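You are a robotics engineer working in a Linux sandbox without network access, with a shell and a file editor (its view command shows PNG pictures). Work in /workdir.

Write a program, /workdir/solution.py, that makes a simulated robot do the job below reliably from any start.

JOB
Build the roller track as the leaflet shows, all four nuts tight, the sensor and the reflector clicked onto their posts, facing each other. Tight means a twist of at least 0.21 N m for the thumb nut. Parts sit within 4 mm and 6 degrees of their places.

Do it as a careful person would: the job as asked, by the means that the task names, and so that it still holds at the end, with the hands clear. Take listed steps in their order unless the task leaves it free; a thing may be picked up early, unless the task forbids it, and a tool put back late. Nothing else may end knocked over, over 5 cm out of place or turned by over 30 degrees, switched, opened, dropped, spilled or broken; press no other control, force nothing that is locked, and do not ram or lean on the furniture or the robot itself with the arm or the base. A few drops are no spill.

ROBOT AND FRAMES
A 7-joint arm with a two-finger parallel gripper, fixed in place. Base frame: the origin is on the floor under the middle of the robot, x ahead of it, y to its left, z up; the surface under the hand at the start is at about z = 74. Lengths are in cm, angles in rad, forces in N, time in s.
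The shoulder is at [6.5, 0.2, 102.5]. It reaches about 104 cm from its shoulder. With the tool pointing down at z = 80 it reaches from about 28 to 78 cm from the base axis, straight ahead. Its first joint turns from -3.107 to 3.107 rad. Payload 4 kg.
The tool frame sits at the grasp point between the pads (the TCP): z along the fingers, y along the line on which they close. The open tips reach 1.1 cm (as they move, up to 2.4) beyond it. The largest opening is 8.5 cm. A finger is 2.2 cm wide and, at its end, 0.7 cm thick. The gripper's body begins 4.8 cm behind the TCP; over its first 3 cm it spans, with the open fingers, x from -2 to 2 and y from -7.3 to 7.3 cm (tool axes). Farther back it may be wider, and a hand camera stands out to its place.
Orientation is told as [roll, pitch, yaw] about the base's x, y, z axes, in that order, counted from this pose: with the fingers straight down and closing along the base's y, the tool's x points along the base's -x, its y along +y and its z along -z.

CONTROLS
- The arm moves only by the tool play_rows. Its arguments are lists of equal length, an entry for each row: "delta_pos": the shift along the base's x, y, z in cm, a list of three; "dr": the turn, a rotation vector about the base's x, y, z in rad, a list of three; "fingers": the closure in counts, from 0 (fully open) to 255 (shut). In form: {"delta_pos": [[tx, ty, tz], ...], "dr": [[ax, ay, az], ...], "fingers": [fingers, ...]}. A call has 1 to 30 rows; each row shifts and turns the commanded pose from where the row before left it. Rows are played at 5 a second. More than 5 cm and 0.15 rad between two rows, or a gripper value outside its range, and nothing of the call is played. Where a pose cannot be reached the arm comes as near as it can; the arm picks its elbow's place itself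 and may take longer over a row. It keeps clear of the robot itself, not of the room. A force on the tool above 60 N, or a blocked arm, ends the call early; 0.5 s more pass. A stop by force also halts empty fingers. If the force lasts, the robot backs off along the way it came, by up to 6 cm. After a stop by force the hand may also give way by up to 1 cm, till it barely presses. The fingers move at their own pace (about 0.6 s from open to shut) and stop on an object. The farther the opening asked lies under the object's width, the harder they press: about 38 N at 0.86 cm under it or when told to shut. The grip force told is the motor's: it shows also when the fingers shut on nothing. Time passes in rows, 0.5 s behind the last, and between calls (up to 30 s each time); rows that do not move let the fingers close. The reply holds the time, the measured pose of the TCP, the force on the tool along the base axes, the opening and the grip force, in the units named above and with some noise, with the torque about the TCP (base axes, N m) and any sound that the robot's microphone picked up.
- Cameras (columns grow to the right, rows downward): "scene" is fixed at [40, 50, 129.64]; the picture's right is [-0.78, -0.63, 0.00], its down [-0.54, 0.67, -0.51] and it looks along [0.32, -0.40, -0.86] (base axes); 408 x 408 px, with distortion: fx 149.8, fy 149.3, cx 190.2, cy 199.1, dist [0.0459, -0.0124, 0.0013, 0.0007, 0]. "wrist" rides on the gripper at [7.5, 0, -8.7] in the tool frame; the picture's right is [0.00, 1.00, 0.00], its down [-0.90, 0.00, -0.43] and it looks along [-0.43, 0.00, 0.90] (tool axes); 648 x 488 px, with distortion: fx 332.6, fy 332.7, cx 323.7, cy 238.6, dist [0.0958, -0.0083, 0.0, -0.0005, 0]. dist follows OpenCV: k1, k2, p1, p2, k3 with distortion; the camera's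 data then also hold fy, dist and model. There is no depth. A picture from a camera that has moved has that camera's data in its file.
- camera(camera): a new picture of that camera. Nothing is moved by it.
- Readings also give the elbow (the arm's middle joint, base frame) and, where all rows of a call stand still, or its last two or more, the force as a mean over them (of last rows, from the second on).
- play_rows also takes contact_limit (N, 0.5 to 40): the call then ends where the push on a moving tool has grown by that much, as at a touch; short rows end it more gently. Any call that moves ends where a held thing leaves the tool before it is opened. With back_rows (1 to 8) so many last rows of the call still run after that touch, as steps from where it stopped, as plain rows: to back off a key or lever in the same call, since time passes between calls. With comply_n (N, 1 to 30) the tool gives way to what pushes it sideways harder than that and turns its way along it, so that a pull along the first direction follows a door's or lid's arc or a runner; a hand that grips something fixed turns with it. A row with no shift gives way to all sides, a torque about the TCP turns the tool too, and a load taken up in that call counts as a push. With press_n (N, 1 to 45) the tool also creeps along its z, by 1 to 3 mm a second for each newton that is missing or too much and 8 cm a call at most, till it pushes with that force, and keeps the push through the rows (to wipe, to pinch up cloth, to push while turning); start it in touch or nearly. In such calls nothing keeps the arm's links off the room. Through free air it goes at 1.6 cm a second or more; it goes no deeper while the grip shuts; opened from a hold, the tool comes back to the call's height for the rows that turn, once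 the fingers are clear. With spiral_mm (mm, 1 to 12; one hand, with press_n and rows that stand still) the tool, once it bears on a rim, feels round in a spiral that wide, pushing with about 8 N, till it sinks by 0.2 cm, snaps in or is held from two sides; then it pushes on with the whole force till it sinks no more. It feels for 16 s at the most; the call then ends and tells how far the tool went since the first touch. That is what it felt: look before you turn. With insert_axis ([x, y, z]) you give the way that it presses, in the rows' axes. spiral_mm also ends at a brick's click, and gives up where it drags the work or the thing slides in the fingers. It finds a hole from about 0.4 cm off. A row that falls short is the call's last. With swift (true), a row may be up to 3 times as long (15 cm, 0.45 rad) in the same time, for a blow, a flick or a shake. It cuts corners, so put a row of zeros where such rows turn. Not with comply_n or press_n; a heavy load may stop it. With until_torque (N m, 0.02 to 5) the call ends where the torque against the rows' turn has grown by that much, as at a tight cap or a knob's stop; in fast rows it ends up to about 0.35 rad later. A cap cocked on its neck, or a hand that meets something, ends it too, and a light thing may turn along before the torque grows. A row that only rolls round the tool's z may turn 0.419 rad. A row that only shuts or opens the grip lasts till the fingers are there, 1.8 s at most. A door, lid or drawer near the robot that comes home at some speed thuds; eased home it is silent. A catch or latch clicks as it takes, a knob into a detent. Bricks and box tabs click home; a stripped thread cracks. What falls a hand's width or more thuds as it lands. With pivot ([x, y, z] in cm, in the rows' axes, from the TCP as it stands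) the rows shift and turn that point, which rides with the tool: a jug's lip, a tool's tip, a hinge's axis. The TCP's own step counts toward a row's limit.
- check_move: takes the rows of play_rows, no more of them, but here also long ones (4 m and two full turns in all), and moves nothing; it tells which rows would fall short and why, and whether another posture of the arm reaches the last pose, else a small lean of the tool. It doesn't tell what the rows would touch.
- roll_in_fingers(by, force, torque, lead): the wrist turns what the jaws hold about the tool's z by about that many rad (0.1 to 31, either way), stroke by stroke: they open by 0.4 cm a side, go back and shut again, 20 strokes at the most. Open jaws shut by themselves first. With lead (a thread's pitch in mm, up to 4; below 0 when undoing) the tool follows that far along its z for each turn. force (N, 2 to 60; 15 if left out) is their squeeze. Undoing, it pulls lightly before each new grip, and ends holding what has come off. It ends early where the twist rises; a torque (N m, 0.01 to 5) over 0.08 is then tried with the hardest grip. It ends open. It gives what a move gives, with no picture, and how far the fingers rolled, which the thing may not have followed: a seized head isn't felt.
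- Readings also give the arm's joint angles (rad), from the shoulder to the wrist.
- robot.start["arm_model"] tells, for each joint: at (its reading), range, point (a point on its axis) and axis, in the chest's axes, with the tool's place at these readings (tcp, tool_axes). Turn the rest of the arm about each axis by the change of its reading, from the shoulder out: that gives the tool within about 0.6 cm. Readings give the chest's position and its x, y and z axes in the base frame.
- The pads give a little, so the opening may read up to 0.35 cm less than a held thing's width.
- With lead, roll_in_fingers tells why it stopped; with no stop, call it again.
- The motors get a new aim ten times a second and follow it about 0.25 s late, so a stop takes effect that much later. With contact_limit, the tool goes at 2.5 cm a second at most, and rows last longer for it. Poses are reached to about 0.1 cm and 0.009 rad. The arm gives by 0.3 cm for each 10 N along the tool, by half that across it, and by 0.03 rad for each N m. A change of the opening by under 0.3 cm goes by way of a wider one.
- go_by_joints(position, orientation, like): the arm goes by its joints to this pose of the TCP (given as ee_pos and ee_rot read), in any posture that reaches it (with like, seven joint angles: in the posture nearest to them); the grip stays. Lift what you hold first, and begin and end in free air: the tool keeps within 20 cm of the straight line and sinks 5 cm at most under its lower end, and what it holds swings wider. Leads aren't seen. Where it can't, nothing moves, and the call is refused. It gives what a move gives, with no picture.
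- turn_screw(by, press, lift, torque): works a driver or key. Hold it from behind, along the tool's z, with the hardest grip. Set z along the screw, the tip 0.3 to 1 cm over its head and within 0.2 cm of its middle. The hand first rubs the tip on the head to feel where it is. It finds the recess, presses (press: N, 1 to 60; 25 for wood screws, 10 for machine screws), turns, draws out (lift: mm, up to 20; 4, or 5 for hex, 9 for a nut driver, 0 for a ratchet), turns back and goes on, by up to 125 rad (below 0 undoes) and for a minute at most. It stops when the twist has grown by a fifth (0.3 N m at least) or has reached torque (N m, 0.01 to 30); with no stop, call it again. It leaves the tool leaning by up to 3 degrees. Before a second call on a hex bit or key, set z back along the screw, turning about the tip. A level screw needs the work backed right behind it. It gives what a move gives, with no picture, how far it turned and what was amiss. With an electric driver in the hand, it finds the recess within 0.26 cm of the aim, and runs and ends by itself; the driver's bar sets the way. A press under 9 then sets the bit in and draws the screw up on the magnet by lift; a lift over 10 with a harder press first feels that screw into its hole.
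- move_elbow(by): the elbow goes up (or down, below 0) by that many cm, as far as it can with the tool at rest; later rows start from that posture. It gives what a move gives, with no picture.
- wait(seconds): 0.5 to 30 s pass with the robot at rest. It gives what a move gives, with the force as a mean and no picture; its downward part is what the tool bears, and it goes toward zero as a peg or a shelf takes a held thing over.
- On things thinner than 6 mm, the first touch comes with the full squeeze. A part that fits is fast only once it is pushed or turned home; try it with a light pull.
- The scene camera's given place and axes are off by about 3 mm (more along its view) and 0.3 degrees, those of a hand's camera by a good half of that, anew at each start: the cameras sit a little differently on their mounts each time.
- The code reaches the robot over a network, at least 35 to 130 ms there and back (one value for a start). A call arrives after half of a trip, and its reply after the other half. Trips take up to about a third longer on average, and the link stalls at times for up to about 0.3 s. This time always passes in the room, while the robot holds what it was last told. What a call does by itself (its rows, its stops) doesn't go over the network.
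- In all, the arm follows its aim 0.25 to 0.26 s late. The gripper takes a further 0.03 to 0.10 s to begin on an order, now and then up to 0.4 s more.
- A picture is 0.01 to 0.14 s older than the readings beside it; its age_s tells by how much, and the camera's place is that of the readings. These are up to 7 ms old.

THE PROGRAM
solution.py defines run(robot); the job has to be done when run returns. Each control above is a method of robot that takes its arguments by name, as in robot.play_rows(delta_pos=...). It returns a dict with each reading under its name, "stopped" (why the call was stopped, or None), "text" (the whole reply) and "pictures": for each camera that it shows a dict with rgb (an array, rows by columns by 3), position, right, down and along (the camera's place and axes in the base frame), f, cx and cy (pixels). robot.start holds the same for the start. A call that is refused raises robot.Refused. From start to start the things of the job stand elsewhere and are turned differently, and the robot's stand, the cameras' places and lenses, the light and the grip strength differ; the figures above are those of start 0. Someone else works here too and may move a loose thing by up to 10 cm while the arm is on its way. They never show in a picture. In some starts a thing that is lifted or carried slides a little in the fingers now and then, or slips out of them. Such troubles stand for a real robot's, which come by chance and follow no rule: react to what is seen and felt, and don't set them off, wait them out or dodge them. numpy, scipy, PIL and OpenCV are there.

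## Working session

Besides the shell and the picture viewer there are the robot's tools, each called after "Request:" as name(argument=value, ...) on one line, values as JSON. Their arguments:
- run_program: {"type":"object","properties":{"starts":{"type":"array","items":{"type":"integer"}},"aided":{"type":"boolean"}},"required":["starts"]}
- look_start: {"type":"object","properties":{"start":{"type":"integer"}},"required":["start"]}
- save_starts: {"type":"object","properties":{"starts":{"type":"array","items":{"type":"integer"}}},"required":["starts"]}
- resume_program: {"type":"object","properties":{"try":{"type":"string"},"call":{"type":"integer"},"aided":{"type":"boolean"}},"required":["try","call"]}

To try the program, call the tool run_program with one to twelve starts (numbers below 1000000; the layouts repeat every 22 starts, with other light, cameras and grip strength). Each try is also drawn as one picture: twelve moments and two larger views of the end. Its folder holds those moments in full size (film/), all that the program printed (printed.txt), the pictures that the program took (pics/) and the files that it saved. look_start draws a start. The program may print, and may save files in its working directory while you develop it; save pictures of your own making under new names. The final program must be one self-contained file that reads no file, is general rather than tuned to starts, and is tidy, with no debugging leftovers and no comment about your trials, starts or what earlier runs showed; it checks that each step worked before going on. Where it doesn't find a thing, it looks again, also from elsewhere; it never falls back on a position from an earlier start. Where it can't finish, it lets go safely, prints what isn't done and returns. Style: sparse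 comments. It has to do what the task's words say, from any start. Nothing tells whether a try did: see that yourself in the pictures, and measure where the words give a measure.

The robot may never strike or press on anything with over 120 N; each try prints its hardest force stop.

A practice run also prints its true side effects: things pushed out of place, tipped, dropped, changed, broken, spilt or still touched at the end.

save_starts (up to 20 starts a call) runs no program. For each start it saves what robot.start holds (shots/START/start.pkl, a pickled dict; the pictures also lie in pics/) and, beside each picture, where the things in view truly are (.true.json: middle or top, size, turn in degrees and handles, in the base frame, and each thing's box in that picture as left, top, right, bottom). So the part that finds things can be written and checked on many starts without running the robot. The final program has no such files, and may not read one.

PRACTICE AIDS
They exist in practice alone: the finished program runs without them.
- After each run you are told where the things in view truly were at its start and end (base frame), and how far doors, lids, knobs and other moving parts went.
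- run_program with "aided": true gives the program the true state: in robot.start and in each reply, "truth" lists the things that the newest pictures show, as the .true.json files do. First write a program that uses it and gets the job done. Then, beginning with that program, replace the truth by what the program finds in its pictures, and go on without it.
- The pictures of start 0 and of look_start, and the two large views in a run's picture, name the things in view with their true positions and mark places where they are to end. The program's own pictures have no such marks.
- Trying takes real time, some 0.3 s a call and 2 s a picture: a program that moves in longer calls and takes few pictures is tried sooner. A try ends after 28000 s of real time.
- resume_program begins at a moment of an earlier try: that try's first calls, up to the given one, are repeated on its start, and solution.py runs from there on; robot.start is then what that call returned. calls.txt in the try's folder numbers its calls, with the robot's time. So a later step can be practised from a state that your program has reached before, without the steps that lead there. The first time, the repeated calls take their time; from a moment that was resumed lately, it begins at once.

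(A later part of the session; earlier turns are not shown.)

```bash
cd /workdir && cat src/e_planner.py src/f_bench.py
```

```text
# ---------------------------------------------------------------- planning

Grasp = namedtuple('Grasp', 'cost pick hold width opening')
Grasp.__doc__ = 'pick and hold: the tool in the axes of the part as it lies, and as it is set down.'


def filled(corners, count):
    """Points on all lines between these corners."""
    pairs = np.array(list(itertools.combinations(corners, 2)))
    return np.concatenate([pairs[:, 0] + s * (pairs[:, 1] - pairs[:, 0]) for s in np.linspace(0, 1, count)])


@functools.lru_cache(None)
def hand_points(opening):
    """Points on the finger ends, and on the rest of the hand with its camera, in tool axes."""
    pieces = gripper_pieces(opening)
    camera = np.array(list(itertools.product((3, 10), (-4, 4), (-7.5, -12))))
    wrist = np.array(list(itertools.product((-4.6, 4.6), (-4.6, 4.6), (-13, -31))))
    ends, rest = pieces[0:2] + pieces[4:6], pieces[2:4] + pieces[6:8] + [camera, wrist]
    return tuple(np.unique(np.concatenate([filled(p, 5) for p in part]).round(2), axis=0) for part in (ends, rest))


def tip_corners(width):
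    return np.array(list(itertools.product((-1.1, 1.1), (-width / 2 - 0.7, width / 2 + 0.7), [finger_reach(width)])))


def spread_over(poses, points):
    return points @ poses[:, :3, :3].transpose(0, 2, 1) + poses[:, None, :3, 3]


class Relief:
    """The heights of the known things, as a map of the bench."""
    CELL, SIZE = 0.2, 1200

    def __init__(self, things, bench):
        self.bench = bench
        heights = np.full((self.SIZE, self.SIZE), bench - 0.5, np.float32)
        hulls = [apply(thing.pose, solid.corners) for thing in things for solid in thing.shape.bulk]
        for corners in sorted(hulls, key=lambda corners: corners[:, 2].max()):
            cv2.fillConvexPoly(heights, cv2.convexHull(self.cells(corners)), corners[:, 2].max())
        self.widened = {0: heights}

    def cells(self, points):
        return np.clip(points[..., :2] / self.CELL + (self.SIZE + 1) / 2, 0, self.SIZE - 1).astype(np.int32)

    def clearance(self, points, margin):
        """How far the lowest of the points (last but one axis) stays over the things, widened by the margin."""
        if margin not in self.widened:
            size = 2 * round(margin / self.CELL) + 1
            self.widened[margin] = cv2.dilate(self.widened[0], cv2.getStructuringElement(cv2.MORPH_ELLIPSE, (size, size)))
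        cells = self.cells(points)
        return (points[..., 2] - self.widened[margin][cells[..., 1], cells[..., 0]]).min(axis=-1)


def hand_cost(poses, width, opening, relief):
    """How awkward and how tight each pose is for a hand that grips or lets go there."""
    cost = strain(poses)
    within = np.isfinite(cost)
    gap = spread_over(poses[within], tip_corners(width))[..., 2].min(axis=1) - relief.bench
    cost[within] += np.where(gap < 0.05, np.inf, 2 * ramp(gap, 0.35, 0))
    ends, rest = hand_points(round(opening, 1))
    ends = ends + (finger_reach(width) - finger_reach(opening)) * Z
    for points, over, penalties in ((ends, 0.2, (np.inf, 3, 1, 0.3)), (rest, 0.5, (np.inf, np.inf, 2, 1))):
        within = np.isfinite(cost)
        points = spread_over(poses[within], points)
        for margin, penalty in zip((0, 0.2, 0.6, 1.2), penalties):
            cost[within] += np.where(relief.clearance(points, margin) < over, penalty, 0)
    return cost


def both_ways(*values):
    return (0, *values, *(-value for value in values))


def grasp_family(shape, final):
    """Height of the grip on the part, depths of the tips past it, offsets along it, yaws, most pitch, most roll.

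    A final grasp is fit to mount the part; the others only serve to lay it elsewhere.
    """
    if shape in (STEEL, BRAKE):
        if final:
            return 0, (0.95, 0.7), both_ways(1, 2, 3.5), (0, pi), 0.6, 0.5
        return 0, (0.95, 0.7, 0.45, 0.25), both_ways(2, 4, 6), (0, pi), 0.8, 0.5
    if shape is STOP:
        return 1.7, (0.9,), both_ways(1, 2, 3.5), (0, pi), 0.5 if final else 0.8, 0 if final else 0.2
    if shape is RAIL:
        if final:
            return 0.3, (0.6, 0.3), (2.5, 3.5, 4.5), (0, pi), 0.5, 0
        return 0.3, (0.6, 0.3), both_ways(2, 4, 6, 8), (0, pi), 0.8, 0.4
    if shape is NUT:
        return 0.2, (0.65, 0.35, 0.1), (0,), np.arange(24) * pi / 12, 0.1 if final else 1, 0
    if final:
        return 0.9, (0.9,), (0,), (pi / 2, -pi / 2), 0.5, 0
    return 0.9, (0.9,), (0,), (pi / 2, -pi / 2, 0, pi), 0.8, 0.3


def grasps(thing, final, relief):
    """The ways to pick the thing up, the best first."""
    shape = thing.shape
    height, depths, offsets, yaws, most_pitch, most_roll = grasp_family(shape, final)
    pitches = [p for p in both_ways(0.03, 0.06, 0.1, 0.15, 0.22, *np.arange(3, 11) / 10) if abs(p) <= most_pitch]
    rolls = [r for r in both_ways(0.1, 0.2, 0.3, 0.4, 0.5) if abs(r) <= most_roll]
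    depth, offset, roll, pitch = np.array(list(itertools.product(depths, offsets, rolls, pitches))).T
    base = 4 * abs(pitch) + 0.4 * (abs(offset) - min(np.abs(offsets))) + 4 * (depths[0] - depth)
    base += abs(roll) * (4 if shape in (STEEL, BRAKE) else 15)
    own = Relief([thing], 0)
    found = {}
    for yaw in yaws:
        across = apply(turn(z=-yaw), shape.corners)[:, 1]
        width = 2.8 if shape is NUT else round(np.ptp(across), 1)
        grip = np.c_[offset, 0 * offset + (across.min() + across.max()) / 2, 0 * offset + height]
        picks, holds = (turn(z=yaw) @ posed(grip, Rotation.from_euler('XY', np.c_[r, pitch])) @ DOWN
                        @ posed(np.outer(depth - finger_reach(width), Z), Rotation.identity()) for r in (roll, 0 * roll))
        poses = thing.pose @ picks
        lowest = spread_over(poses, tip_corners(width))[..., 2].min(axis=1)
        rough = np.where(lowest > relief.bench + 0.05, base + strain(poses), np.inf)
        order = np.argsort(rough)[:min(np.isfinite(rough).sum(), 400)]
        order = order[own.clearance(spread_over(poses[order], hand_points(width)[1]), 0) > 0.2]
        for slack, penalty in ((1.5, 0), (0.9, 0.8)):
            cost = base[order] + penalty + hand_cost(poses[order], width, width + slack, relief)
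            for price, k in zip(cost, order):
                kind = round(4 * yaw * shape.symmetry / (2 * pi)) % 4, depth[k], offset[k], pitch[k]
                if price < (found[kind].cost if kind in found else np.inf):
                    found[kind] = Grasp(price, picks[k], holds[k], width, width + slack)
    return sorted(found.values(), key=lambda grasp: grasp.cost)[:200]


def alike(shape, goal):
    """The poses in which a part sits just as it does in this one."""
    return [goal @ turn(z=2 * pi * k / shape.symmetry) for k in range(shape.symmetry)]


def best_transfer(options, goals, relief):
    """The cheapest (cost, grasp, goal) with which the hand can also let go at a goal, or None."""
    found = []
    for width in {grasp.width for grasp in options}:
        some = [grasp for grasp in options if grasp.width == width]
        holds, base = np.array([grasp.hold for grasp in some]), np.array([grasp.cost for grasp in some])
        for goal in goals:
            cost = base + hand_cost(goal @ holds, width, width + RELEASE, relief)
            found.append((cost.min(), some[cost.argmin()], goal))
    return min((entry for entry in found if entry[0] < np.inf), key=lambda entry: entry[0], default=None)


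def route(start, goal, points, relief):
    """Poses that lead these points (tool axes) from start to goal, no higher than the things on the way ask."""
    a, b = polar(start), polar(goal)
    count = int(max(abs(b - a) * (0.25 * max(a[1], b[1]), 0.25, 0, 9, 9, 9))) + 2
    share = np.linspace(0, 1, count)[:, None]
    plans = []
    for pull in (0, 6, 12):
        rows = a + share * (b - a)
        rows[:, 1] -= pull * np.sin(pi * share[:, 0]) * ramp(rows[:, 1], 45, 60)
        poses = pulled_into_reach(np.array([from_polar(*row) for row in rows]))
        floor = poses[:, 2, 3] + 1.5 - relief.clearance(spread_over(poses, points), 2.0)
        plans.append((max(floor.max(), min(a[2], b[2])), pull, poses))
    cruise, _, poses = min(plans, key=lambda plan: plan[0] + 0.2 * plan[1])
    poses[:, 2, 3] = np.maximum(np.linspace(a[2], b[2], count), cruise)
    legs = line(start, poses[0], 4), poses, poses[[-1, -1]], line(poses[-1], goal, 4)
    return pulled_into_reach(np.concatenate(legs))


# ---------------------------------------------------------------- finding and moving things

class Bench:
    """What is known of the things on the bench, and the ways to look at them and to move them."""

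    def __init__(self, robot):
        self.robot, self.arm = robot, Arm(robot)
        self.lens = Lens(inv(self.arm.tool) @ camera_pose(robot.start['pictures']['wrist']))
        self.height = 74.0
        self.frame, self.built = None, []
        self.stand, self.loose, self.snags, self.free_spots = [], [], [], []
        self.held = self.grasp = self.home = None

    def fixed(self):
        if self.frame is None:
            return []
        return [self.frame] + self.stand + [Thing(place.shape, self.frame.pose @ place.pose) for place in self.built]

    def others(self, thing=None):
        return self.fixed() + [other for other in self.loose if other is not thing]

    def relief(self, without=None):
        return Relief(self.others(without) + self.snags, self.height)

    def look(self):
        return Picture(self.robot.camera(camera='wrist')['pictures']['wrist'], self.lens, self.arm.width)

    def travel(self, goal, opening=None):
        arm = self.arm
        points = list(hand_points(round(max(arm.width, opening or 0), 1)))
        if self.held:
            points.append(apply(self.held.pose, self.held.shape.edges[::5, :3]))
        if opening:
            arm.fingers = finger_counts(opening)
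        stopped = arm.follow(route(arm.tool, goal, np.vstack(points), self.relief()))
        self.check_hold()
        if stopped:
            raise Mishap(f'the arm was stopped on its way: {stopped}')
        arm.mind_elbow()

    def look_from(self, pose):
        self.travel(pose, 8.5)
        return self.look()

    # -- the scene as a whole

    def frame_views(self):
        azimuth, radius = polar(self.frame.pose)[:2]
        return [self.look_from(from_polar(azimuth, radius, self.height + 23.5, spin=spin) @ shift(2))
                for spin in (-2.3, -0.8, 0.8, 2.3)]

    def find_frame(self):
        """Finds the frame, and learns from it how the camera sits on the hand."""
        azimuth = polar(self.arm.tool)[0]
        for height, aside in itertools.product((112, 104), (0, 0.5, -0.5, 1.0, -1.0, 1.6, -1.6)):
            picture = self.look_from(from_polar(azimuth + aside, 56, height, 0, -0.38))
            for found in detect(FRAME, 1, [picture], [], self.height, picture.tool[:3, 3], 50):
                self.frame = found
                pictures = [picture] + self.frame_views()
                self.frame = fit(FRAME, found.pose, pictures, (0.3, 0.3, 0.02, 0, 0, 0.01), self.fixed()[1:],
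                                 mount_spread=(0.15, 0.15, 0.15, 0.003, 0.003, 0.003))
                if self.frame.quality > 0.45:
                    self.lens.margin = 7
                    return
                self.frame, self.lens.mount = None, np.eye(4)
        raise Mishap('the frame was not found')

    def survey(self, variant=0):
        """Looks over the whole bench and finds all parts that are not built in yet."""
        azimuth = polar(self.frame.pose)[0] + (0, 0.25, -0.25)[variant % 3]
        asides, lower = np.array((0.9, 0.3, -0.3, -0.9)), 4 * (variant % 3)
        views = [from_polar(azimuth + aside, 48, 110 - lower) for aside in asides]
        views += [from_polar(azimuth - aside, 65, 113 - lower, 0, -0.44) for aside in asides]
        pictures = [self.look_from(view) for view in views]
        centre, self.loose = self.frame.place, []
        self.stand = self.stand or detect_stand(pictures, self.fixed(), self.height, centre)
        for shape in (RAIL, STOP, STEEL, BRAKE, SENSOR, REFLECTOR, NUT):
            count = sum(place.shape is shape for place in PLACES) - sum(place.shape is shape for place in self.built)
            if count:
                self.loose += detect(shape, count, pictures, self.others(), self.height, centre, 70)
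        if not len(self.free_spots):
            self.free_spots = self.bare_spots(pictures)

    def bare_spots(self, pictures):
        """Points, 1 cm apart, at which there is only bench under the known things."""
        steps = np.arange(-90, 91.0)
        grid = np.stack(np.broadcast_arrays(steps, steps[:, None], self.height), axis=2)
        (bare,), seen = top_view(pictures, self.others(), (BENCH,), grid)
        in_view = (norm(grid[..., :2], axis=2) > 25) & (norm(grid - self.frame.place, axis=2) < 62)
        free = in_view & (cv2.blur(np.float32(bare + ~seen), (5, 5)) > 0.75)
        for thing in self.loose:
            if thing.shape in (STEEL, BRAKE) and thing.place[2] > self.height + 2:
                free &= (abs(apply(inv(thing.pose), grid))[..., :2] > (8, 9)).any(axis=2)
        return grid[free]

    # -- single things

    def replace(self, thing, found):
        self.loose = [found if other is thing else other for other in self.loose if found or other is not thing]
        return found

    def inspect(self, thing, grasp):
        """Measures the thing from close by; searches round about if it is no longer there."""
        shape, others = thing.shape, self.others(thing)
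        tool = thing.pose @ grasp.pick
        picture = self.look_from(tool @ shift(z=-11 - 0.5 * shape.corners[:, 0].max()))
        found = refit(shape, thing.pose, [picture], others, slack=0.6)
        if found.quality < 0.5:
            pictures = [picture, self.look_from(tool @ shift(z=-26))]
            nearby = detect(shape, 1, pictures, others, self.height, thing.place, 22)
            found = max([refit(shape, thing.pose, pictures, others)] + nearby, key=lambda thing: thing.quality)
            if found.quality < GOOD_FIT:
                self.replace(thing, None)
                raise Mishap(f'the {shape.name} is not where it was')
        self.replace(thing, found)
        if norm(found.place - thing.place) > 3:
            raise Mishap(f'the {shape.name} has been moved')
        return self.replace(found, self.find_window(found, picture)) if shape in (SENSOR, REFLECTOR) else found

    def find_window(self, thing, picture):
        """Tells the front of the sensor or reflector from its back."""
        views = np.array([thing.pose @ turn(z=yaw + aside) @ turn(y=lean) @ DOWN @ shift(z=-13)
                          for yaw in (pi / 2, -pi / 2) for aside in (0, 0.6, -0.6) for lean in (0.3, 0.1)])
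        views = pulled_into_reach(views)
        for view in views[np.argsort(strain(views))]:
            turned = facing(thing, picture)
            if turned:
                return refit(thing.shape, turned.pose, [picture], self.others(thing), slack=0.3)
            picture = self.look_from(view)
        raise Mishap(f'the front of the {thing.shape.name} cannot be seen')

    def pick(self, thing, grasp):
        arm, shape = self.arm, thing.shape
        tips = apply(thing.pose @ grasp.pick, tip_corners(grasp.opening))
        over = shift(z=thing.place[2] + shape.corners[:, 2].max() + 1.0 - tips[:, 2].min())
        self.travel(over @ thing.pose @ grasp.pick, grasp.opening)
        found = fit(shape, thing.pose, [self.look()], np.array(shape.spread) * 0.3, self.others(thing))
        if found.quality < 0.3 or norm(found.place - thing.place) > 0.8:
            raise Mishap(f'the {shape.name} is not where it was')
        thing = self.replace(thing, found)
        goal = thing.pose @ grasp.pick
        arm.settle(pulled_into_reach((over @ goal)[None])[0], tolerance=0.12)
        if not arm.feel(goal, step=0.3):
            arm.settle(goal, tolerance=0.1)
        elif arm.tool[2, 3] - goal[2, 3] < 0.5:
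            arm.open_to(grasp.width + 0.3)
            arm.feel(goal)
        else:
            self.snags += [Thing(SNAG, shift(*tip)) for tip in apply(arm.tool, tip_corners(grasp.opening))]
            raise Mishap(f'something is in the way of the fingers at the {shape.name}')
        arm.open_to(0)
        if not -0.45 < arm.width - grasp.width < 0.7:
            arm.open_to(grasp.opening)
            raise Mishap(f'the fingers missed the {shape.name}')
        miss = (inv(arm.tool) @ goal)[:3, 3]
        self.held, self.grasp, self.home = Thing(shape, shift(miss[0], 0, miss[2]) @ inv(grasp.hold)), grasp, thing
        self.replace(thing, None)
        arm.rise(3, 1.5)
        self.check_hold()

    def check_hold(self):
        if self.held and self.arm.width < 0.5:
            shape, self.held = self.held.shape, None
            self.loose.append(self.home)
            raise Mishap(f'the {shape.name} slipped out of the fingers')

    def gauge(self):
        """Measures how the part sits in the fingers. Returns the picture."""
        picture, held = self.look(), self.held
        closing = abs(held.pose[1, :3])
        spread = np.r_[0.5 - 0.42 * closing, 0.01 + 0.06 * closing]
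        found = fit(held.shape, picture.tool @ held.pose, [picture], spread)
        if found.quality > 0.3:
            self.held = Thing(held.shape, inv(picture.tool) @ found.pose, found.quality)
        return picture

    def holding_at(self, pose, lift=0.0):
        """The tool pose that holds the part this far over that pose."""
        return shift(z=lift) @ pose @ inv(self.held.pose)

    def let_go(self):
        self.held = None
        self.arm.open_to(self.grasp.width + RELEASE)
        self.arm.rise(4, 1)

    def put_down(self, pose):
        shape = self.held.shape
        self.travel(self.holding_at(pose, 2.5))
        self.gauge()
        self.arm.move(self.holding_at(pose, 1.2))
        self.arm.feel(self.holding_at(pose, -0.8), 3)
        self.loose.append(Thing(shape, pose))
        self.let_go()

    def resting_poses(self, thing, goal):
        """Free poses on the bench within easy reach, the handiest first."""
        shape, relief = thing.shape, self.relief(thing)
        spots = self.free_spots[(self.free_spots[:, :2] % 2 == 0).all(axis=1)]
        radii = norm(spots[:, :2] - SHOULDER[:2], axis=1)
        rest = -shape.corners[:, 2].min()
        turns = np.arange(-6, 6) * pi / 6 if shape is not NUT else [0]
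        spots, turns = np.repeat(spots[(radii > 36) & (radii < 68)], len(turns), axis=0), np.array(turns)
        turns = np.resize(turns, len(spots))
        yaws = turns + np.arctan2(spots[:, 1], spots[:, 0] - SHOULDER[0]) + heading(goal[:2, 0]) - polar(goal)[0]
        poses = posed(spots + rest * Z, Rotation.from_rotvec(np.outer(yaws, Z)))
        half = shape.corners.max(axis=0) + (1.5, 1.5, 0)
        outline = spread_over(poses, filled(half * [(1, 1, 0), (1, -1, 0), (-1, -1, 0), (-1, 1, 0)], 9) - rest * Z)
        free = relief.clearance(outline, 2.0) > 0
        free[free] = KDTree(self.free_spots).query(outline[free])[0].max(axis=1) < 0.8
        order = np.argsort(norm(spots - thing.place, axis=1) + 6 * abs(turns))
        chosen = []
        for pose in poses[order[free[order]]]:
            if all(norm(pose[:3, 3] - other[:3, 3]) > 5 or pose[:3, 0] @ other[:3, 0] < 0.8 for other in chosen):
                chosen.append(pose)
                yield pose

    def plan(self, thing, goals):
        """(cost, grasp, goal) for mounting the thing at once, or None."""
        relief = self.relief(thing)
        return best_transfer(grasps(thing, True, relief), goals, relief)

    def restage(self, thing, goals):
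        """Lays the thing down where it can be gripped for mounting."""
        relief = self.relief(thing)
        options = grasps(thing, False, relief)
        for pose in itertools.islice(self.resting_poses(thing, goals[0]), 40 if options else 0):
            first = best_transfer(options, alike(thing.shape, pose), relief)
            if first and best_transfer(grasps(Thing(thing.shape, pose), True, relief), goals, relief):
                self.pick(thing, first[1])
                return self.put_down(first[2])
        self.snags = []
        raise Mishap(f'no way was found to grip the {thing.shape.name}')

    def fetch(self, place):
        """Takes up a part for this place. Returns its pose there, in frame axes."""
        goals = alike(place.shape, self.frame.pose @ place.pose)
        for _ in range(3):
            choices = []
            for thing in self.loose:
                if thing.shape is place.shape:
                    cost, grasp, _ = self.plan(thing, goals) or (None, None, None)
                    if grasp is None:
                        spare = Grasp(20, DOWN, DOWN, 0, 0)
                        grasp = (grasps(thing, False, self.relief(thing)) + [spare])[0]
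                        cost = 20 + grasp.cost
                    choices.append((cost, thing, grasp))
            if not choices:
                raise Mishap(f'no {place.shape.name} is in sight')
            thing = self.inspect(*min(choices, key=lambda choice: choice[0])[1:])
            plan = self.plan(thing, goals)
            if plan:
                self.pick(thing, plan[1])
                return inv(self.frame.pose) @ plan[2]
            self.restage(thing, goals)
        raise Mishap(f'the {place.shape.name} cannot be gripped for mounting')
```

```bash
cd /workdir && cat src/g_job.py tools/tail.py tools/mk.py tools/lib.py tools/t_plan.py tools/t_parts.py; ls runs | tail -30
```

```text
# ---------------------------------------------------------------- the job

class Job(Bench):
    def align(self, place, pose):
        """Holds the part just over its entry, measuring it and the frame in one picture. Returns the tool's goal."""
        self.travel(self.holding_at(self.frame.pose @ pose, place.entry + 1.8))
        picture = self.gauge()
        others = self.others()[1:] + [Thing(place.shape, picture.tool @ self.held.pose)]
        frame = fit(FRAME, self.frame.pose, [picture], (0.12, 0.12, 0.03, 0, 0, 0.004), others)
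        if frame.quality < 0.3:
            raise Mishap('the frame is not where it was')
        self.frame = frame
        goal = self.holding_at(frame.pose @ pose)
        ends = np.outer((-0.7, 0.7), X) * place.shape.corners[:, 0].max()
        self.arm.settle(shift(z=place.entry + 0.35) @ goal, apply(self.held.pose, ends))
        self.check_hold()
        return goal

    def gap(self, goal):
        centre = self.held.place
        return apply(self.arm.tool, centre)[2] - apply(goal, centre)[2]

    def search(self, force, width=3):
        """Feels round in a spiral until the part sinks, then pushes it down."""
        self.arm.play([self.arm.tool], press_n=force, spiral_mm=width, insert_axis=[0, 0, -1])
        self.check_hold()

    def lay_in(self, goal):
        self.arm.feel(shift(z=-0.2) @ goal)
        if self.gap(goal) > 0.3:
            self.search(9)
        return self.gap(goal) < 0.3

    def click_on(self, goal):
        arm = self.arm
        arm.feel(shift(z=0.3) @ goal)
        self.search(20)
        if self.gap(goal) > 0.45:
            return False
        arm.play([arm.tool])
        return arm.feel(shift(z=0.8) @ arm.tool, 4, 0.08)

    def screw_on(self, goal):
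        arm = self.arm
        arm.feel(shift(z=0.6) @ goal, 3)
        self.search(6)
        if self.gap(goal) > 1.1:
            return False
        self.held = None
        for _ in range(6):
            reply = arm.note(self.robot.roll_in_fingers(by=15, force=15, torque=0.3, lead=1))
            if 'twist' in (reply['stopped'] or '') or arm.width < 2:
                break
        return True

    def in_place(self, place, pictures):
        """Measures the part at its place. One that is there but not home is noted as loose."""
        goal = self.frame.pose @ place.pose
        others = [other for other in self.others() if norm(other.place - goal[:3, 3]) > 0.1]
        found = fit(place.shape, goal, pictures, (0.3, 0.3, 0.5, 0.02, 0.05, 0.02), others)
        ends = np.outer((-0.7, 0.7), X) * place.shape.corners[:, 0].max()
        if found.quality > GOOD_FIT and norm(apply(found.pose, ends) - apply(goal, ends), axis=1).max() < 0.38:
            return True
        self.loose.append(found)
        return False

    def mount(self, place):
        seat = {NUT: self.screw_on, SENSOR: self.click_on, REFLECTOR: self.click_on}.get(place.shape, self.lay_in)
        pose = self.fetch(place)
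        if not any(seat(self.align(place, pose)) for _ in range(4)):
            raise Mishap(f'{place.name} does not go into its place')
        self.let_go()
        if not self.in_place(place, [self.look_from(self.arm.tool @ shift(z=-8))]):
            raise Mishap(f'{place.name} does not sit in its place')
        self.built.append(place)

    def make_safe(self):
        """Lays down what the hand holds, and lifts the hand clear."""
        self.arm.rise(4, 1)
        if self.held:
            self.put_down(self.home.pose)

    def build(self):
        self.arm.take_posture()
        self.find_frame()
        self.survey()
        for place in PLACES:
            for attempt in range(8):
                try:
                    if not any(thing.shape is place.shape for thing in self.loose):
                        self.survey(attempt)
                    self.mount(place)
                    break
                except Mishap as mishap:
                    print(f'{place.name}: {mishap}')
                    self.make_safe()
            else:
                raise Mishap(f'gave up on {place.name}')


def run(robot):
    job = Job(robot)
    try:
        job.build()
    except (Mishap, robot.Refused) as trouble:
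        print(trouble)
    job.make_safe()
    missing = [place.name for place in PLACES if not any(place is done for done in job.built)]
    print('Not done: ' + ', '.join(missing) if missing else 'The roller track is built.')


# ---- debug tail (development only)
import pickle, time, sys, traceback, os
_LOG = open('log.txt', 'w'); _state = {'t': 0, 'truth': None, 'n': 0, 'pics': []}
def _log(*a): print('%7.1f' % _state['t'], *a, file=_LOG, flush=True)
_r = lambda v, k=2: np.round(v, k).tolist()
class _Robot:
    def __init__(s, r): s._r = r; s.start = r.start; s.Refused = r.Refused; s.n = 0; _state['truth'] = r.start.get('truth')
    def __getattr__(s, name):
        f = getattr(s._r, name)
        def g(**k):
            s.n += 1
            try: o = f(**k)
            except s.Refused as e: _log('  REFUSED', name, e); raise
            _state['t'] = o.get('time', _state['t'])
            if name == 'camera':
                _state['truth'] = o.get('truth'); _state['data'] = o['pictures']['wrist']
            else:
                opts = {a: b for a, b in k.items() if a not in ('delta_pos', 'dr', 'fingers', 'position', 'orientation', 'like')}
                extra = {a: b for a, b in o.items() if a not in ('stopped', 'text', 'time', 'ee_pos', 'ee_rot', 'force', 'moment', 'grip_width', 'finger_force', 'joint angles', 'elbow', 'chest position', 'chest axes', 'pictures', 'truth', 'mean force') and not a.startswith(('stopped in', 'joints allow'))}
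                d = _r(np.sum(k['delta_pos'], axis=0)) + [len(k['delta_pos'])] if 'delta_pos' in k else ''
                _log('   .%d' % s.n, name[:9], d, opts or '', o['ee_pos'], 'F', o['force'], 'Mz', o['moment'][2], 'w', o['grip_width'], 'j3/7', o['joint angles'][2], o['joint angles'][6], (o['stopped'] or '')[:150], extra or '')
            return o
        return g
def _true(shape, place):
    T = [t for t in _state['truth'] or [] if t['name'] == {'frame': 'track frame'}.get(shape.name, shape.name)]
    if not T: return ''
    t = min(T, key=lambda t: norm(np.array(t['centre']) - place)); c = np.array(t['centre'], float)
    if shape is SENSOR: c = c + apply(turn(z=np.radians(t['yaw'])), np.array([0, -.33, 0]))
    if shape is FRAME: c[2] = 74
    return 'err %s yaw %s tilt %s' % (_r(place - c), t['yaw'], t['tilt'])
_fit = fit
def fit(shape, pose, pictures, spread, others=(), mount_spread=(0,) * 6):
    t = _fit(shape, pose, pictures, spread, others, mount_spread)
    who = sys._getframe(1).f_code.co_name
    if who not in ('refit', '<listcomp>'):
        _log('  fit', who, shape.name, 'pic', [p.number for p in pictures], 'q %.2f' % t.quality, _r(t.place), 'moved', _r(apply(inv(pose), t.place)), _r(rotation_vector(inv(pose) @ t.pose), 3), _true(shape, t.place))
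    if len(pictures) <= 5 and who not in ('refit', '<listcomp>'):
        pickle.dump(dict(who=who, shape=shape.name, pose=pose, found=t.pose, spread=spread, pics=[p.number for p in pictures], others=[(o.shape.name, o.pose) for o in others], mount=pictures[0].lens.mount, t=_state['t']), _FITS); _FITS.flush()
    return t
_FITS = open('fits.pkl', 'wb'); _PICS = open('pics.pkl', 'wb')
_look = Bench.look
def _look2(self):
    p = _look(self); p.number = _state['n']; _state['n'] += 1
    d = dict(_state['data']); d['rgb'] = cv2.imencode('.jpg', np.ascontiguousarray(d['rgb'][..., ::-1]), [cv2.IMWRITE_JPEG_QUALITY, 97, cv2.IMWRITE_JPEG_SAMPLING_FACTOR, cv2.IMWRITE_JPEG_SAMPLING_FACTOR_444])[1]
    pickle.dump(dict(data=d, width=self.arm.width, truth=_state['truth'], t=_state['t'], lens=dict(self.lens.__dict__), known=[(o.shape.name, o.pose) for o in self.others()]), _PICS); _PICS.flush()
    _log('  pic', p.number); return p
Bench.look = _look2
def _trace(cls, name, show):
    f = getattr(cls, name)
    def g(self, *a, **k):
        try: o = f(self, *a, **k)
        except Mishap as e:
            if not hasattr(e, 'seen'): e.seen = 1; _log('!!', name, e)
            raise
        if show: _log('>', name, show(self, o, *a, **k))
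        return o
    setattr(cls, name, g)
_th = lambda t: '%s q%.2f %s yaw %.0f %s' % (t.shape.name, t.quality, _r(t.place), np.degrees(heading(t.pose[:3, 0])), _true(t.shape, t.place))
_trace(Bench, 'survey', lambda s, o, *a: ''.join('\n          ' + _th(t) for t in s.stand + s.loose))
_trace(Bench, 'find_frame', lambda s, o: _th(s.frame) + str((_r(s.lens.mount[:3, 3]), _r(rotation_vector(s.lens.mount), 3))))
_trace(Bench, 'inspect', lambda s, o, *a: _th(o))
_trace(Bench, 'pick', lambda s, o, t, g: 'cost %.1f opening %.1f hold %s %s' % (g.cost, g.opening, _r(s.held.place), _r(polar(t.pose @ g.pick)[1:])))
_trace(Bench, 'put_down', lambda s, o, p: _r(p[:3, 3]))
_trace(Bench, 'travel', None)
for _n in ('lay_in', 'click_on', 'screw_on'): _trace(Job, _n, lambda s, o, g: '%s gap %.2f' % (o, (s.arm.tool - g)[2, 3]))
_trace(Job, 'mount', lambda s, o, p: '======== ' + p.name)
_run = run
def run(robot):
    try: _run(_Robot(robot))
    except Exception: _log(traceback.format_exc()); print(traceback.format_exc()[-700:])
import sys,glob
s=''.join(open(f).read() for f in sorted(glob.glob('/workdir/src/*.py')))
if 'clean' not in sys.argv: s+=open('/workdir/tools/tail.py').read()
for a in sys.argv[1:]:
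    if a.endswith('.py'): s+=open(a).read()
compile(s,'solution.py','exec'); open('/workdir/solution.py','w').write(s); print(len(s.splitlines()),'lines')
import sys,glob,types,os
sys.path.insert(0,'/workdir/tools')
from data import *; from mont import mont
exec(compile(''.join(open(f).read() for f in sorted(glob.glob('/workdir/src/*.py'))),'/workdir/view/all.py','exec'))
open('/workdir/view/all.py','w').write(''.join(open(f).read() for f in sorted(glob.glob('/workdir/src/*.py'))))
import time,json,pickle
def toolof(st):
    T=shift(*st['ee_pos']); T[:3,:3]=Rotation.from_euler('xyz',st['ee_rot']).as_matrix()@np.diag([-1.,1,-1]); return T
def pic(s,lens):
    if lens.on_tool is None: lens.on_tool=inv(toolof(s['state']))@camera_pose(s['pictures']['wrist'])
    p=Picture(s['pictures']['wrist'],lens,s['state']['grip_width']); p.raw=s['pictures']['wrist']['rgb']; p.tag=s.get('tag'); p.truth=s.get('truth'); return p
SH_={s.name:s for s in (STEEL,BRAKE,STOP,RAIL,NUT,SENSOR,REFLECTOR)}; SH_['track frame']=FRAME
def tthing(t):
    n=t['name']; T=shift(*t['centre'])@turn(z=np.radians(t['yaw']))
    if n=='track frame': T[2,3]=74
    if n=='end stop': T=T@turn(z=pi/2)
    if n=='light sensor': T=T@shift(y=-.33)
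    return Thing(SH_[n],T)
def draw(p,things,s=1,crop=None,mask=False):
    im=cv2.resize(np.uint8(getattr(p,'raw',p.rgb))[...,::-1],None,fx=s,fy=s,interpolation=cv2.INTER_CUBIC); U=[]
    if mask:
        for c in cv2.findContours(np.uint8(p.free),cv2.RETR_LIST,cv2.CHAIN_APPROX_NONE)[0]: cv2.polylines(im,[np.int32(c*s)],True,(255,0,255))
    for t in things:
        px,_,_,rim,_=p.edge_samples(t.shape,t.pose,[o for o in things if o is not t]); U.append(px)
        for a,r in zip(px,rim): cv2.circle(im,tuple(int(v) for v in((a+.5)*s-.5).round()),int(s>1.5),(0,255,0) if r else (0,0,255),-1)
    if crop and len(U[0]):
        a=np.maximum((U[0].min(0)-crop)*s,0).astype(int); b=((U[0].max(0)+crop)*s).astype(int); im=im[a[1]:b[1],a[0]:b[0]]
    return im
from lib import *
from base1 import ik
def layout(s):
    t=[json.load(open(f'shots/{s}/pics/000_{c}.true.json'))['things'] for c in('scene','wrist')]
    return [tthing(x) for x in max(t,key=len) if x['name'] in SH_]
def goals(F):
    P=F.pose; q=turn(z=pi/2)
    G=[(BRAKE if k==4 else STEEL,P@shift(x,0,4.75)@q) for k,x in enumerate(SLOTS)]+[(STOP,P@shift(STOP_SLOT,0,5.7)@q)]
    G+=[(RAIL,P@shift(-1.4,y,6.45)) for y in(9,-9)]+[(NUT,P@shift(x,y,8.42)) for y in(9,-9) for x in STUDS]
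    return G+[(REFLECTOR,P@shift(.6,-12.4,8.9)),(SENSOR,P@shift(.6,12.4,8.9))]
if __name__=='__main__':
  p=from_polar(.3,60,90,.3,-.2,2.); print(polar(p).round(2),joints(p[None]).round(2),ik(p[:3,3],p[:3,:3])[0].round(2))
  for n in eval(sys.argv[1]):
    T=layout(n); F=[t for t in T if t.shape is FRAME][0]; loose=[t for t in T if t is not F]; built=[F]; o=''; t0=time.time()
    for sh,g in goals(F):
        res=[]
        for t in loose:
            if t.shape is sh:
                R=Relief(built+[u for u in loose if u is not t],74); G=grasps(t,True,R); b=best_transfer(G,alike(sh,g),R)
                res.append((b[0] if b else 99,t,b,R))
        if not res: o+=' --'; built.append(Thing(sh,g)); continue
        c,t,b,R=min(res,key=lambda r:r[0])
        if b: o+=' %s%.1f'%(sh.name.split()[-1][:2],c)
        else:
            G=grasps(t,False,R); o+=' [%s r%.0f %s]'%(sh.name.split()[-1][:3],polar(t.pose)[1],'%.1f'%G[0].cost if G else 'NONE')
        loose.remove(t); built.append(Thing(sh,g))
    print(n,'%.0fs'%(time.time()-t0),o,flush=True)
from lib import *
def load(n,idx=range(11)):
    S=survey(n); L=Lens(None); F,L.mount=pickle.load(open(f'view/cal{n}.pkl','rb')); L.margin=11
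    return S,[pic(S[i],L) for i in idx],Thing(FRAME,F)
if __name__=='__main__':
  for n in eval(sys.argv[1]):
    S,P,F=load(n); T=[tthing(t) for t in S[0]['truth0']]; known=[F]; out=[]; t0=time.time()
    lf=detect_stand(P,known,74,F.place); known+=lf; out.append(str([(round(l.quality,2),(l.place-F.place).round(1).tolist(),rotation_vector(turn(z=-heading(l.pose[:3,0]))@l.pose).round(2).tolist()) for l in lf]))
    for sh,c in((RAIL,2),(STOP,1),(BRAKE,1),(STEEL,5),(SENSOR,1),(REFLECTOR,1),(NUT,4)):
        f=detect(sh,c+2,P,known,74,F.place,65); known+=f[:c]; o=sh.name.split()[-1][:4]+':'
        for k,t in enumerate(f):
            tt=min((u for u in T if u.shape is sh),key=lambda u:norm(u.place-t.place),default=None)
            d=norm(tt.place-t.place) if tt else 99
            a=wrap(heading(t.pose[:3,0])-heading(tt.pose[:3,0])) if tt else 0
            if sh not in(SENSOR,REFLECTOR): a=wrap(2*a)/2
            o+=' %s%.2f(%.1f%s)'%('|' if k==c else '',t.quality,d,' a%.2f'%a if abs(a)>.06 and sh is not NUT else '')
        out.append(o+(' MISSING' if len(f)<c else ''))
    print(n,'%.0fs'%(time.time()-t0),' '.join(out),flush=True)
007_start5
007_start6
007_start8
007_start9
008_start0
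009_start0
009_start22
010_start0
011_start0
011_start1
011_start10
011_start2
011_start3
011_start4
011_start5
011_start6
011_start7
011_start8
011_start9
012_start0
012_start1
012_start11
012_start12
012_start2
012_start3
012_start4
012_start5
012_start6
012_start9
013_start1
```

View /workdir/start0/pics/000_scene.png

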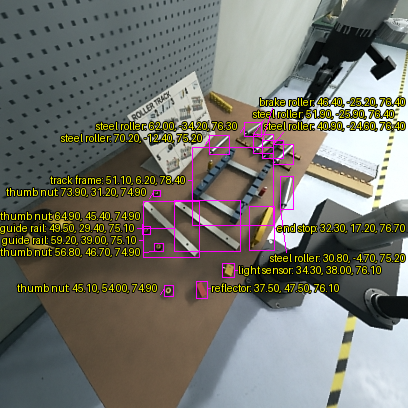

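```bash
cd /workdir && ls runs/013_start1 | head -20; grep -v "^ *[0-9.]*    \.\|  pic [0-9]*$" runs/013_start1/log.txt | cut -c1-220 | head -120
```

```text
calls.txt
film
film.png
fits.pkl
log.txt
pics
pics.pkl
printed.txt
solution.py
   44.2   fit find_frame frame pic [2, 3, 4, 5, 6] q 0.61 [55.5, 16.98, 74.07] moved [0.02, -0.14, -0.01] [0.0, 0.0, 0.001] err [-0.0, -0.12, 0.07] yaw -91.0 tilt 0
   44.2 > find_frame frame q0.61 [55.5, 16.98, 74.07] yaw -90 err [-0.0, -0.12, 0.07] yaw -91.0 tilt 0([-0.02, 0.19, 0.1], [0.001, -0.0, -0.001])
   75.4 > survey 
          leaflet stand q1.00 [91.1, 17.08, 74.83] yaw -95 
          guide rail q0.74 [53.07, 40.97, 75.12] yaw 11 err [-0.03, -0.13, 0.02] yaw 12.0 tilt 0
          guide rail q0.65 [62.0, 49.69, 75.13] yaw 173 err [-0.1, -0.11, 0.03] yaw -7.0 tilt 0
          end stop q0.72 [37.55, 23.36, 76.75] yaw 99 err [-0.05, -0.14, 0.05] yaw 9.0 tilt 0
          steel roller q0.61 [55.38, -12.58, 76.37] yaw 104 err [-0.02, 0.02, -0.03] yaw -76.0 tilt 0
          steel roller q0.52 [60.74, -11.24, 76.35] yaw 104 err [-0.06, -0.04, -0.05] yaw -76.0 tilt 0
          steel roller q0.51 [44.68, -15.25, 76.26] yaw 105 err [-0.02, -0.05, -0.14] yaw -76.0 tilt 0
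          steel roller q0.51 [72.25, -9.58, 75.07] yaw 15 err [-0.05, 0.12, -0.13] yaw -166.0 tilt 0
          steel roller q0.45 [34.46, -11.31, 75.29] yaw 100 err [-0.04, -0.21, 0.09] yaw -81.0 tilt 0
          brake roller q0.71 [50.04, -13.99, 76.36] yaw 104 err [-0.06, -0.09, -0.04] yaw -76.0 tilt 0
          light sensor q0.43 [65.63, 58.88, 76.1] yaw -37 err [-0.06, -0.07, 0.0] yaw -41.0 tilt 0
          reflector q0.87 [43.57, 60.76, 76.1] yaw -7 err [-0.03, -0.14, -0.0] yaw 177.0 tilt 0
          thumb nut q0.66 [44.25, 55.79, 74.87] yaw 0 err [-0.05, -0.11, -0.03] yaw -88.0 tilt 0
          thumb nut q0.66 [61.29, 72.56, 74.87] yaw 0 err [-0.01, -0.04, -0.03] yaw 80.0 tilt 0
          thumb nut q0.66 [73.18, 28.07, 74.87] yaw 0 err [-0.02, -0.13, -0.03] yaw 47.0 tilt 0
          thumb nut q0.64 [75.46, 39.09, 74.87] yaw 0 err [-0.04, -0.11, -0.03] yaw 108.0 tilt 0
  106.3 > inspect steel roller q0.53 [34.45, -11.15, 75.16] yaw 99 err [-0.05, -0.05, -0.04] yaw -81.0 tilt 0
  110.9   fit pick steel roller pic [16] q 0.42 [34.47, -11.09, 75.23] moved [0.06, -0.03, 0.07] [0.0, 0.001, -0.001] err [-0.03, 0.01, 0.03] yaw -81.0 tilt 0
  114.3 !! pick something is in the way of the fingers at the steel roller
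  122.6 > inspect steel roller q0.49 [44.69, -15.22, 76.21] yaw 104 err [-0.01, -0.02, -0.19] yaw -76.0 tilt 0
  128.0   fit pick steel roller pic [19] q 0.37 [44.71, -15.29, 76.34] moved [-0.07, -0.0, 0.13] [-0.0, 0.002, -0.001] err [0.01, -0.09, -0.06] yaw -76.0 tilt 0
  135.3 > pick cost 0.3 opening 4.0 hold [-0.01, 0.0, 1.41] [41.58, 77.66, 0.01, 0.01, -0.95]
  140.1   fit gauge steel roller pic [20] q 0.79 [55.76, 31.01, 82.63] moved [0.04, -0.05, 0.19] [-0.0, 0.029, 0.001] err [-0.04, -0.09, 0.13] yaw -1.0 tilt 1
  140.1   fit align frame pic [20] q 0.54 [55.58, 16.98, 74.07] moved [0.0, 0.08, 0.0] [0.0, 0.0, 0.001] err [0.08, -0.12, 0.07] yaw -91.0 tilt 0
  154.8 > lay_in True gap 0.07
  159.8   fit in_place steel roller pic [21] q 0.63 [55.33, 30.93, 78.77] moved [-0.35, 0.05, -0.05] [0.0, -0.015, 0.001] err [-0.17, -0.07, -0.03] yaw 0.0 tilt 0
  159.8 !! mount roller 1 does not sit in its place
  165.1 > inspect steel roller q0.61 [55.39, 30.91, 78.84] yaw -0 err [-0.11, -0.09, 0.04] yaw 0.0 tilt 0
  168.4   fit pick steel roller pic [23] q 0.60 [55.39, 30.95, 78.86] moved [-0.0, 0.03, 0.02] [-0.0, 0.015, 0.0] err [-0.11, -0.05, 0.06] yaw 0.0 tilt 0
  175.7 > pick cost 0.0 opening 4.0 hold [-0.06, -0.0, 1.38] [58.23, 80.29, -0.01, -0.02, -0.56]
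  177.6   fit gauge steel roller pic [24] q 0.71 [55.78, 30.7, 82.55] moved [0.05, 0.06, -0.04] [-0.0, 0.009, -0.001] err [-0.12, 0.0, 0.05] yaw -1.0 tilt 1
  177.6   fit align frame pic [24] q 0.53 [55.55, 17.02, 74.07] moved [-0.04, -0.04, 0.0] [0.0, 0.0, -0.001] err [0.05, -0.08, 0.07] yaw -91.0 tilt 0
  182.6 > lay_in True gap 0.01
  187.6   fit in_place steel roller pic [25] q 0.64 [55.57, 31.0, 78.87] moved [-0.09, 0.08, 0.05] [-0.0, -0.03, -0.002] err [-0.13, 0.0, 0.07] yaw -1.0 tilt 1
  187.6 > mount ======== roller 1
  193.1 > inspect steel roller q0.73 [55.37, -12.55, 76.29] yaw 104 err [-0.03, 0.05, -0.11] yaw -76.0 tilt 0
  196.4   fit pick steel roller pic [27] q 0.52 [55.38, -12.5, 76.38] moved [0.04, -0.02, 0.09] [0.0, 0.001, -0.001] err [-0.02, 0.1, -0.02] yaw -76.0 tilt 0
  202.2 > pick cost 0.4 opening 4.0 hold [0.08, 0.0, 1.54] [50.94, 77.73, 0.0, 0.0, -1.08]
  206.4   fit gauge steel roller pic [28] q 0.70 [55.91, 26.2, 82.41] moved [-0.04, -0.06, 0.05] [-0.0, 0.001, -0.0] err [-0.09, 0.0, 0.01] yaw -1.0 tilt 1
  206.4   fit align frame pic [28] q 0.47 [55.57, 17.0, 74.08] moved [0.02, 0.03, 0.01] [0.0, 0.0, 0.001] err [0.07, -0.1, 0.08] yaw -91.0 tilt 0
  225.3 > lay_in True gap -0.06
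  230.3   fit in_place steel roller pic [29] q 0.54 [55.64, 25.94, 78.76] moved [0.0, 0.04, -0.08] [0.0, 0.005, -0.003] err [-0.06, -0.06, -0.04] yaw -1.0 tilt 0
  230.3 > mount ======== roller 2
  235.0 > inspect steel roller q0.62 [60.69, -11.23, 76.34] yaw 104 err [-0.01, -0.03, -0.06] yaw -76.0 tilt 0
  238.3   fit pick steel roller pic [31] q 0.41 [60.72, -11.19, 76.41] moved [0.03, -0.03, 0.07] [-0.0, -0.003, 0.0] err [0.02, 0.01, 0.01] yaw -76.0 tilt 0
  244.1 > pick cost 0.8 opening 4.0 hold [0.98, 0.0, 1.33] [55.4, 77.78, -0.01, -0.0, -1.14]
  249.5   fit gauge steel roller pic [32] q 0.73 [55.48, 20.86, 82.43] moved [-0.0, -0.06, -0.01] [-0.0, -0.015, 0.001] err [-0.12, -0.04, 0.03] yaw -1.0 tilt 1
  249.5   fit align frame pic [32] q 0.28 [55.49, 17.02, 74.1] moved [-0.01, -0.08, 0.01] [0.0, 0.0, -0.001] err [-0.01, -0.08, 0.1] yaw -91.0 tilt 0
  249.5 !! mount the frame is not where it was
  256.8   fit gauge steel roller pic [33] q 0.57 [60.61, -11.16, 78.58] moved [0.06, -0.01, -0.02] [0.0, 0.006, 0.001] err [0.01, 0.04, -0.02] yaw -76.0 tilt 1
  262.9 > put_down [60.72, -11.19, 76.41]
  266.2 > inspect steel roller q0.59 [60.78, -11.25, 76.35] yaw 104 err [-0.02, 0.05, -0.05] yaw -76.0 tilt 0
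  269.4   fit pick steel roller pic [35] q 0.41 [60.8, -11.24, 76.39] moved [0.01, -0.02, 0.04] [0.0, -0.001, 0.0] err [-0.0, 0.06, -0.01] yaw -76.0 tilt 0
  276.0 > pick cost 0.8 opening 4.0 hold [0.97, 0.0, 1.46] [55.5, 77.79, -0.0, -0.0, -1.14]
  281.4   fit gauge steel roller pic [36] q 0.76 [55.71, 21.07, 82.41] moved [-0.01, -0.06, 0.01] [-0.0, -0.007, 0.004] err [-0.09, -0.03, 0.01] yaw 0.0 tilt 1
  281.4   fit align frame pic [36] q 0.28 [55.48, 17.01, 74.11] moved [-0.0, -0.09, 0.02] [0.0, 0.0, 0.0] err [-0.02, -0.09, 0.11] yaw -91.0 tilt 0
  281.4 !! mount the frame is not where it was
  288.6   fit gauge steel roller pic [37] q 0.60 [60.68, -11.32, 78.95] moved [0.07, -0.01, -0.01] [0.0, 0.005, -0.0] err [-0.02, 0.08, -0.05] yaw -76.0 tilt 1
  294.1 > put_down [60.8, -11.24, 76.39]
  297.6 > inspect steel roller q0.59 [60.68, -11.15, 76.32] yaw 104 err [-0.02, 0.05, -0.08] yaw -76.0 tilt 0
  300.8   fit pick steel roller pic [39] q 0.40 [60.69, -11.11, 76.37] moved [0.04, -0.02, 0.05] [-0.0, -0.003, 0.002] err [-0.01, 0.09, -0.03] yaw -76.0 tilt 0
  307.4 > pick cost 0.8 opening 4.0 hold [0.94, 0.0, 1.38] [55.37, 77.76, -0.01, -0.0, -1.14]
  312.8   fit gauge steel roller pic [40] q 0.73 [55.59, 20.82, 82.4] moved [-0.04, -0.06, 0.02] [0.0, -0.005, 0.0] err [-0.11, -0.08, -0.0] yaw 0.0 tilt 0
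  312.8   fit align frame pic [40] q 0.30 [55.5, 17.03, 74.1] moved [-0.03, -0.07, 0.02] [0.0, 0.0, -0.001] err [0.0, -0.07, 0.1] yaw -91.0 tilt 0
  318.3 > lay_in True gap -0.07
  323.3   fit in_place steel roller pic [41] q 0.52 [55.34, 20.89, 78.61] moved [-0.18, -0.05, -0.24] [0.0, -0.003, -0.001] err [-0.16, -0.01, -0.19] yaw 0.0 tilt 0
  323.3 > mount ======== roller 3
  330.1 > inspect steel roller q0.45 [72.18, -9.9, 74.79] yaw 13 err [-0.12, -0.2, -0.41] yaw -166.0 tilt 0
  334.8   fit pick steel roller pic [44] q 0.30 [72.23, -9.9, 74.91] moved [0.05, -0.01, 0.12] [-0.0, 0.004, -0.004] err [-0.07, -0.2, -0.29] yaw -166.0 tilt 0
  341.4 > pick cost 2.7 opening 4.0 hold [0.06, -0.0, 1.64] [66.93, 76.49, -0.0, 0.01, 0.38]
  344.9   fit gauge steel roller pic [45] q 0.71 [55.45, 16.1, 82.92] moved [0.04, 0.06, 0.3] [0.0, -0.035, 0.003] err [-0.05, -0.0, 0.02] yaw 179.0 tilt 2
  344.9   fit align frame pic [45] q 0.46 [55.47, 17.05, 74.11] moved [-0.02, -0.03, 0.01] [0.0, 0.0, -0.001] err [-0.03, -0.05, 0.11] yaw -91.0 tilt 0
  356.4 > lay_in True gap -0.10
  361.4   fit in_place steel roller pic [46] q 0.49 [55.37, 15.88, 78.64] moved [-0.09, -0.07, -0.22] [0.0, -0.009, -0.001] err [-0.13, -0.02, -0.16] yaw 179.0 tilt 0
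  361.4 > mount ======== roller 4
  367.3 > inspect brake roller q0.89 [50.01, -13.9, 76.18] yaw 104 err [-0.09, 0.0, -0.22] yaw -76.0 tilt 0
  370.7   fit pick brake roller pic [48] q 0.75 [50.0, -13.9, 76.26] moved [0.0, 0.01, 0.08] [-0.0, -0.001, -0.001] err [-0.1, -0.0, -0.14] yaw -76.0 tilt 0
  378.1 > pick cost 0.0 opening 4.0 hold [-0.05, 0.0, 1.34] [46.16, 77.63, 0.01, 0.01, -1.02]
  383.2   fit gauge brake roller pic [49] q 0.73 [55.58, 10.83, 82.63] moved [0.01, -0.05, 0.15] [0.0, 0.022, 0.002] err [-0.02, -0.07, 0.03] yaw 0.0 tilt 1
  383.2   fit align frame pic [49] q 0.55 [55.48, 17.03, 74.12] moved [0.02, 0.01, 0.01] [0.0, 0.0, 0.001] err [-0.02, -0.07, 0.12] yaw -91.0 tilt 0
  392.6 > lay_in True gap -0.10
  397.5   fit in_place brake roller pic [50] q 0.51 [55.21, 10.86, 78.64] moved [-0.22, -0.08, -0.23] [0.0, -0.012, -0.003] err [-0.19, -0.04, -0.16] yaw -1.0 tilt 0
  397.5 !! mount roller 5 does not sit in its place
  401.5 > inspect brake roller q0.64 [55.34, 10.89, 78.41] yaw -0 err [-0.06, -0.01, -0.39] yaw -1.0 tilt 0
  404.6   fit pick brake roller pic [52] q 0.60 [55.37, 10.86, 78.63] moved [0.02, -0.03, 0.21] [0.0, -0.007, 0.002] err [-0.03, -0.04, -0.17] yaw -1.0 tilt 0
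  412.1 > pick cost 1.1 opening 4.0 hold [-0.01, -0.0, 1.49] [50.51, 79.83, 0.2, -0.01, -0.22]
  414.4   fit gauge brake roller pic [53] q 0.73 [55.62, 10.9, 82.63] moved [0.02, 0.05, 0.15] [0.0, -0.025, 0.003] err [-0.08, -0.1, 0.03] yaw 0.0 tilt 12
  414.4   fit align frame pic [53] q 0.54 [55.51, 17.04, 74.12] moved [-0.0, 0.02, 0.01] [0.0, 0.0, -0.0] err [0.01, -0.06, 0.12] yaw -91.0 tilt 0
  419.6 > lay_in True gap -0.10
  424.8   fit in_place brake roller pic [54] q 0.51 [55.56, 10.85, 78.87] moved [0.11, -0.09, -0.0] [0.001, 0.027, -0.004] err [0.16, -0.05, 0.07] yaw -1.0 tilt 15
  424.8 > mount ======== roller 5
  431.3 > inspect steel roller q0.51 [34.46, -11.12, 75.16] yaw 99 err [-0.04, -0.02, -0.04] yaw -81.0 tilt 0
  434.4   fit pick steel roller pic [56] q 0.38 [34.46, -11.04, 75.22] moved [0.07, -0.01, 0.06] [-0.0, -0.001, 0.001] err [-0.04, 0.06, 0.02] yaw -81.0 tilt 0
  440.4 > pick cost 3.4 opening 4.0 hold [-3.51, 0.0, 1.56] [32.45, 76.65, -0.01, -0.01, -0.95]
  445.4   fit gauge steel roller pic [57] q 0.62 [55.58, 6.22, 82.67] moved [-0.03, -0.06, 0.09] [-0.0, -0.003, -0.003] err [-0.12, -0.08, 0.17] yaw -1.0 tilt 1
  445.4   fit align frame pic [57] q 0.37 [55.43, 17.02, 74.12] moved [0.01, -0.08, -0.01] [0.0, 0.0, 0.0] err [-0.07, -0.08, 0.12] yaw -91.0 tilt 0
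  453.4 > lay_in True gap 0.02
  458.4   fit in_place steel roller pic [58] q 0.43 [55.4, 6.28, 79.48] moved [0.06, 0.36, 0.61] [0.001, -0.004, 0.003] err [-0.1, 0.38, 0.68] yaw -1.0 tilt 0
  458.4 !! mount roller 6 does not sit in its place
  465.0 !! inspect the steel roller has been moved
  474.6 !! inspect the steel roller is not where it was
  508.9 > survey 
          leaflet stand q1.00 [91.1, 17.08, 74.83] yaw -95 
          guide rail q0.73 [53.06, 41.0, 75.11] yaw 11 err [-0.04, -0.1, 0.01] yaw 12.0 tilt 0
          guide rail q0.67 [61.98, 49.72, 75.12] yaw 173 err [-0.12, -0.08, 0.02] yaw -7.0 tilt 0
          end stop q0.75 [37.54, 23.37, 76.77] yaw 99 err [-0.06, -0.13, 0.07] yaw 9.0 tilt 0
          steel roller q0.40 [84.38, -50.8, 75.71] yaw 0 err [28.88, -56.7, -3.09] yaw -1.0 tilt 0
          light sensor q0.42 [65.64, 58.89, 76.11] yaw -39 err [-0.04, -0.06, 0.01] yaw -41.0 tilt 0
          reflector q0.86 [43.57, 60.77, 76.1] yaw -7 err [-0.03, -0.13, -0.0] yaw 177.0 tilt 0
          thumb nut q0.68 [61.28, 72.59, 74.87] yaw 0 err [-0.02, -0.01, -0.03] yaw 80.0 tilt 0
  534.9 !! inspect the steel roller has been moved
  547.5 !! inspect the steel roller is not where it was
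  582.8 > survey 
          leaflet stand q1.00 [91.1, 17.08, 74.83] yaw -95 
          guide rail q0.93 [61.99, 49.65, 75.15] yaw 173 err [-0.11, -0.15, 0.05] yaw -7.0 tilt 0
          guide rail q0.79 [53.08, 41.0, 75.16] yaw 11 err [-0.02, -0.1, 0.06] yaw 12.0 tilt 0
          end stop q0.73 [37.55, 23.29, 76.76] yaw 99 err [-0.05, -0.21, 0.06] yaw 9.0 tilt 0
```

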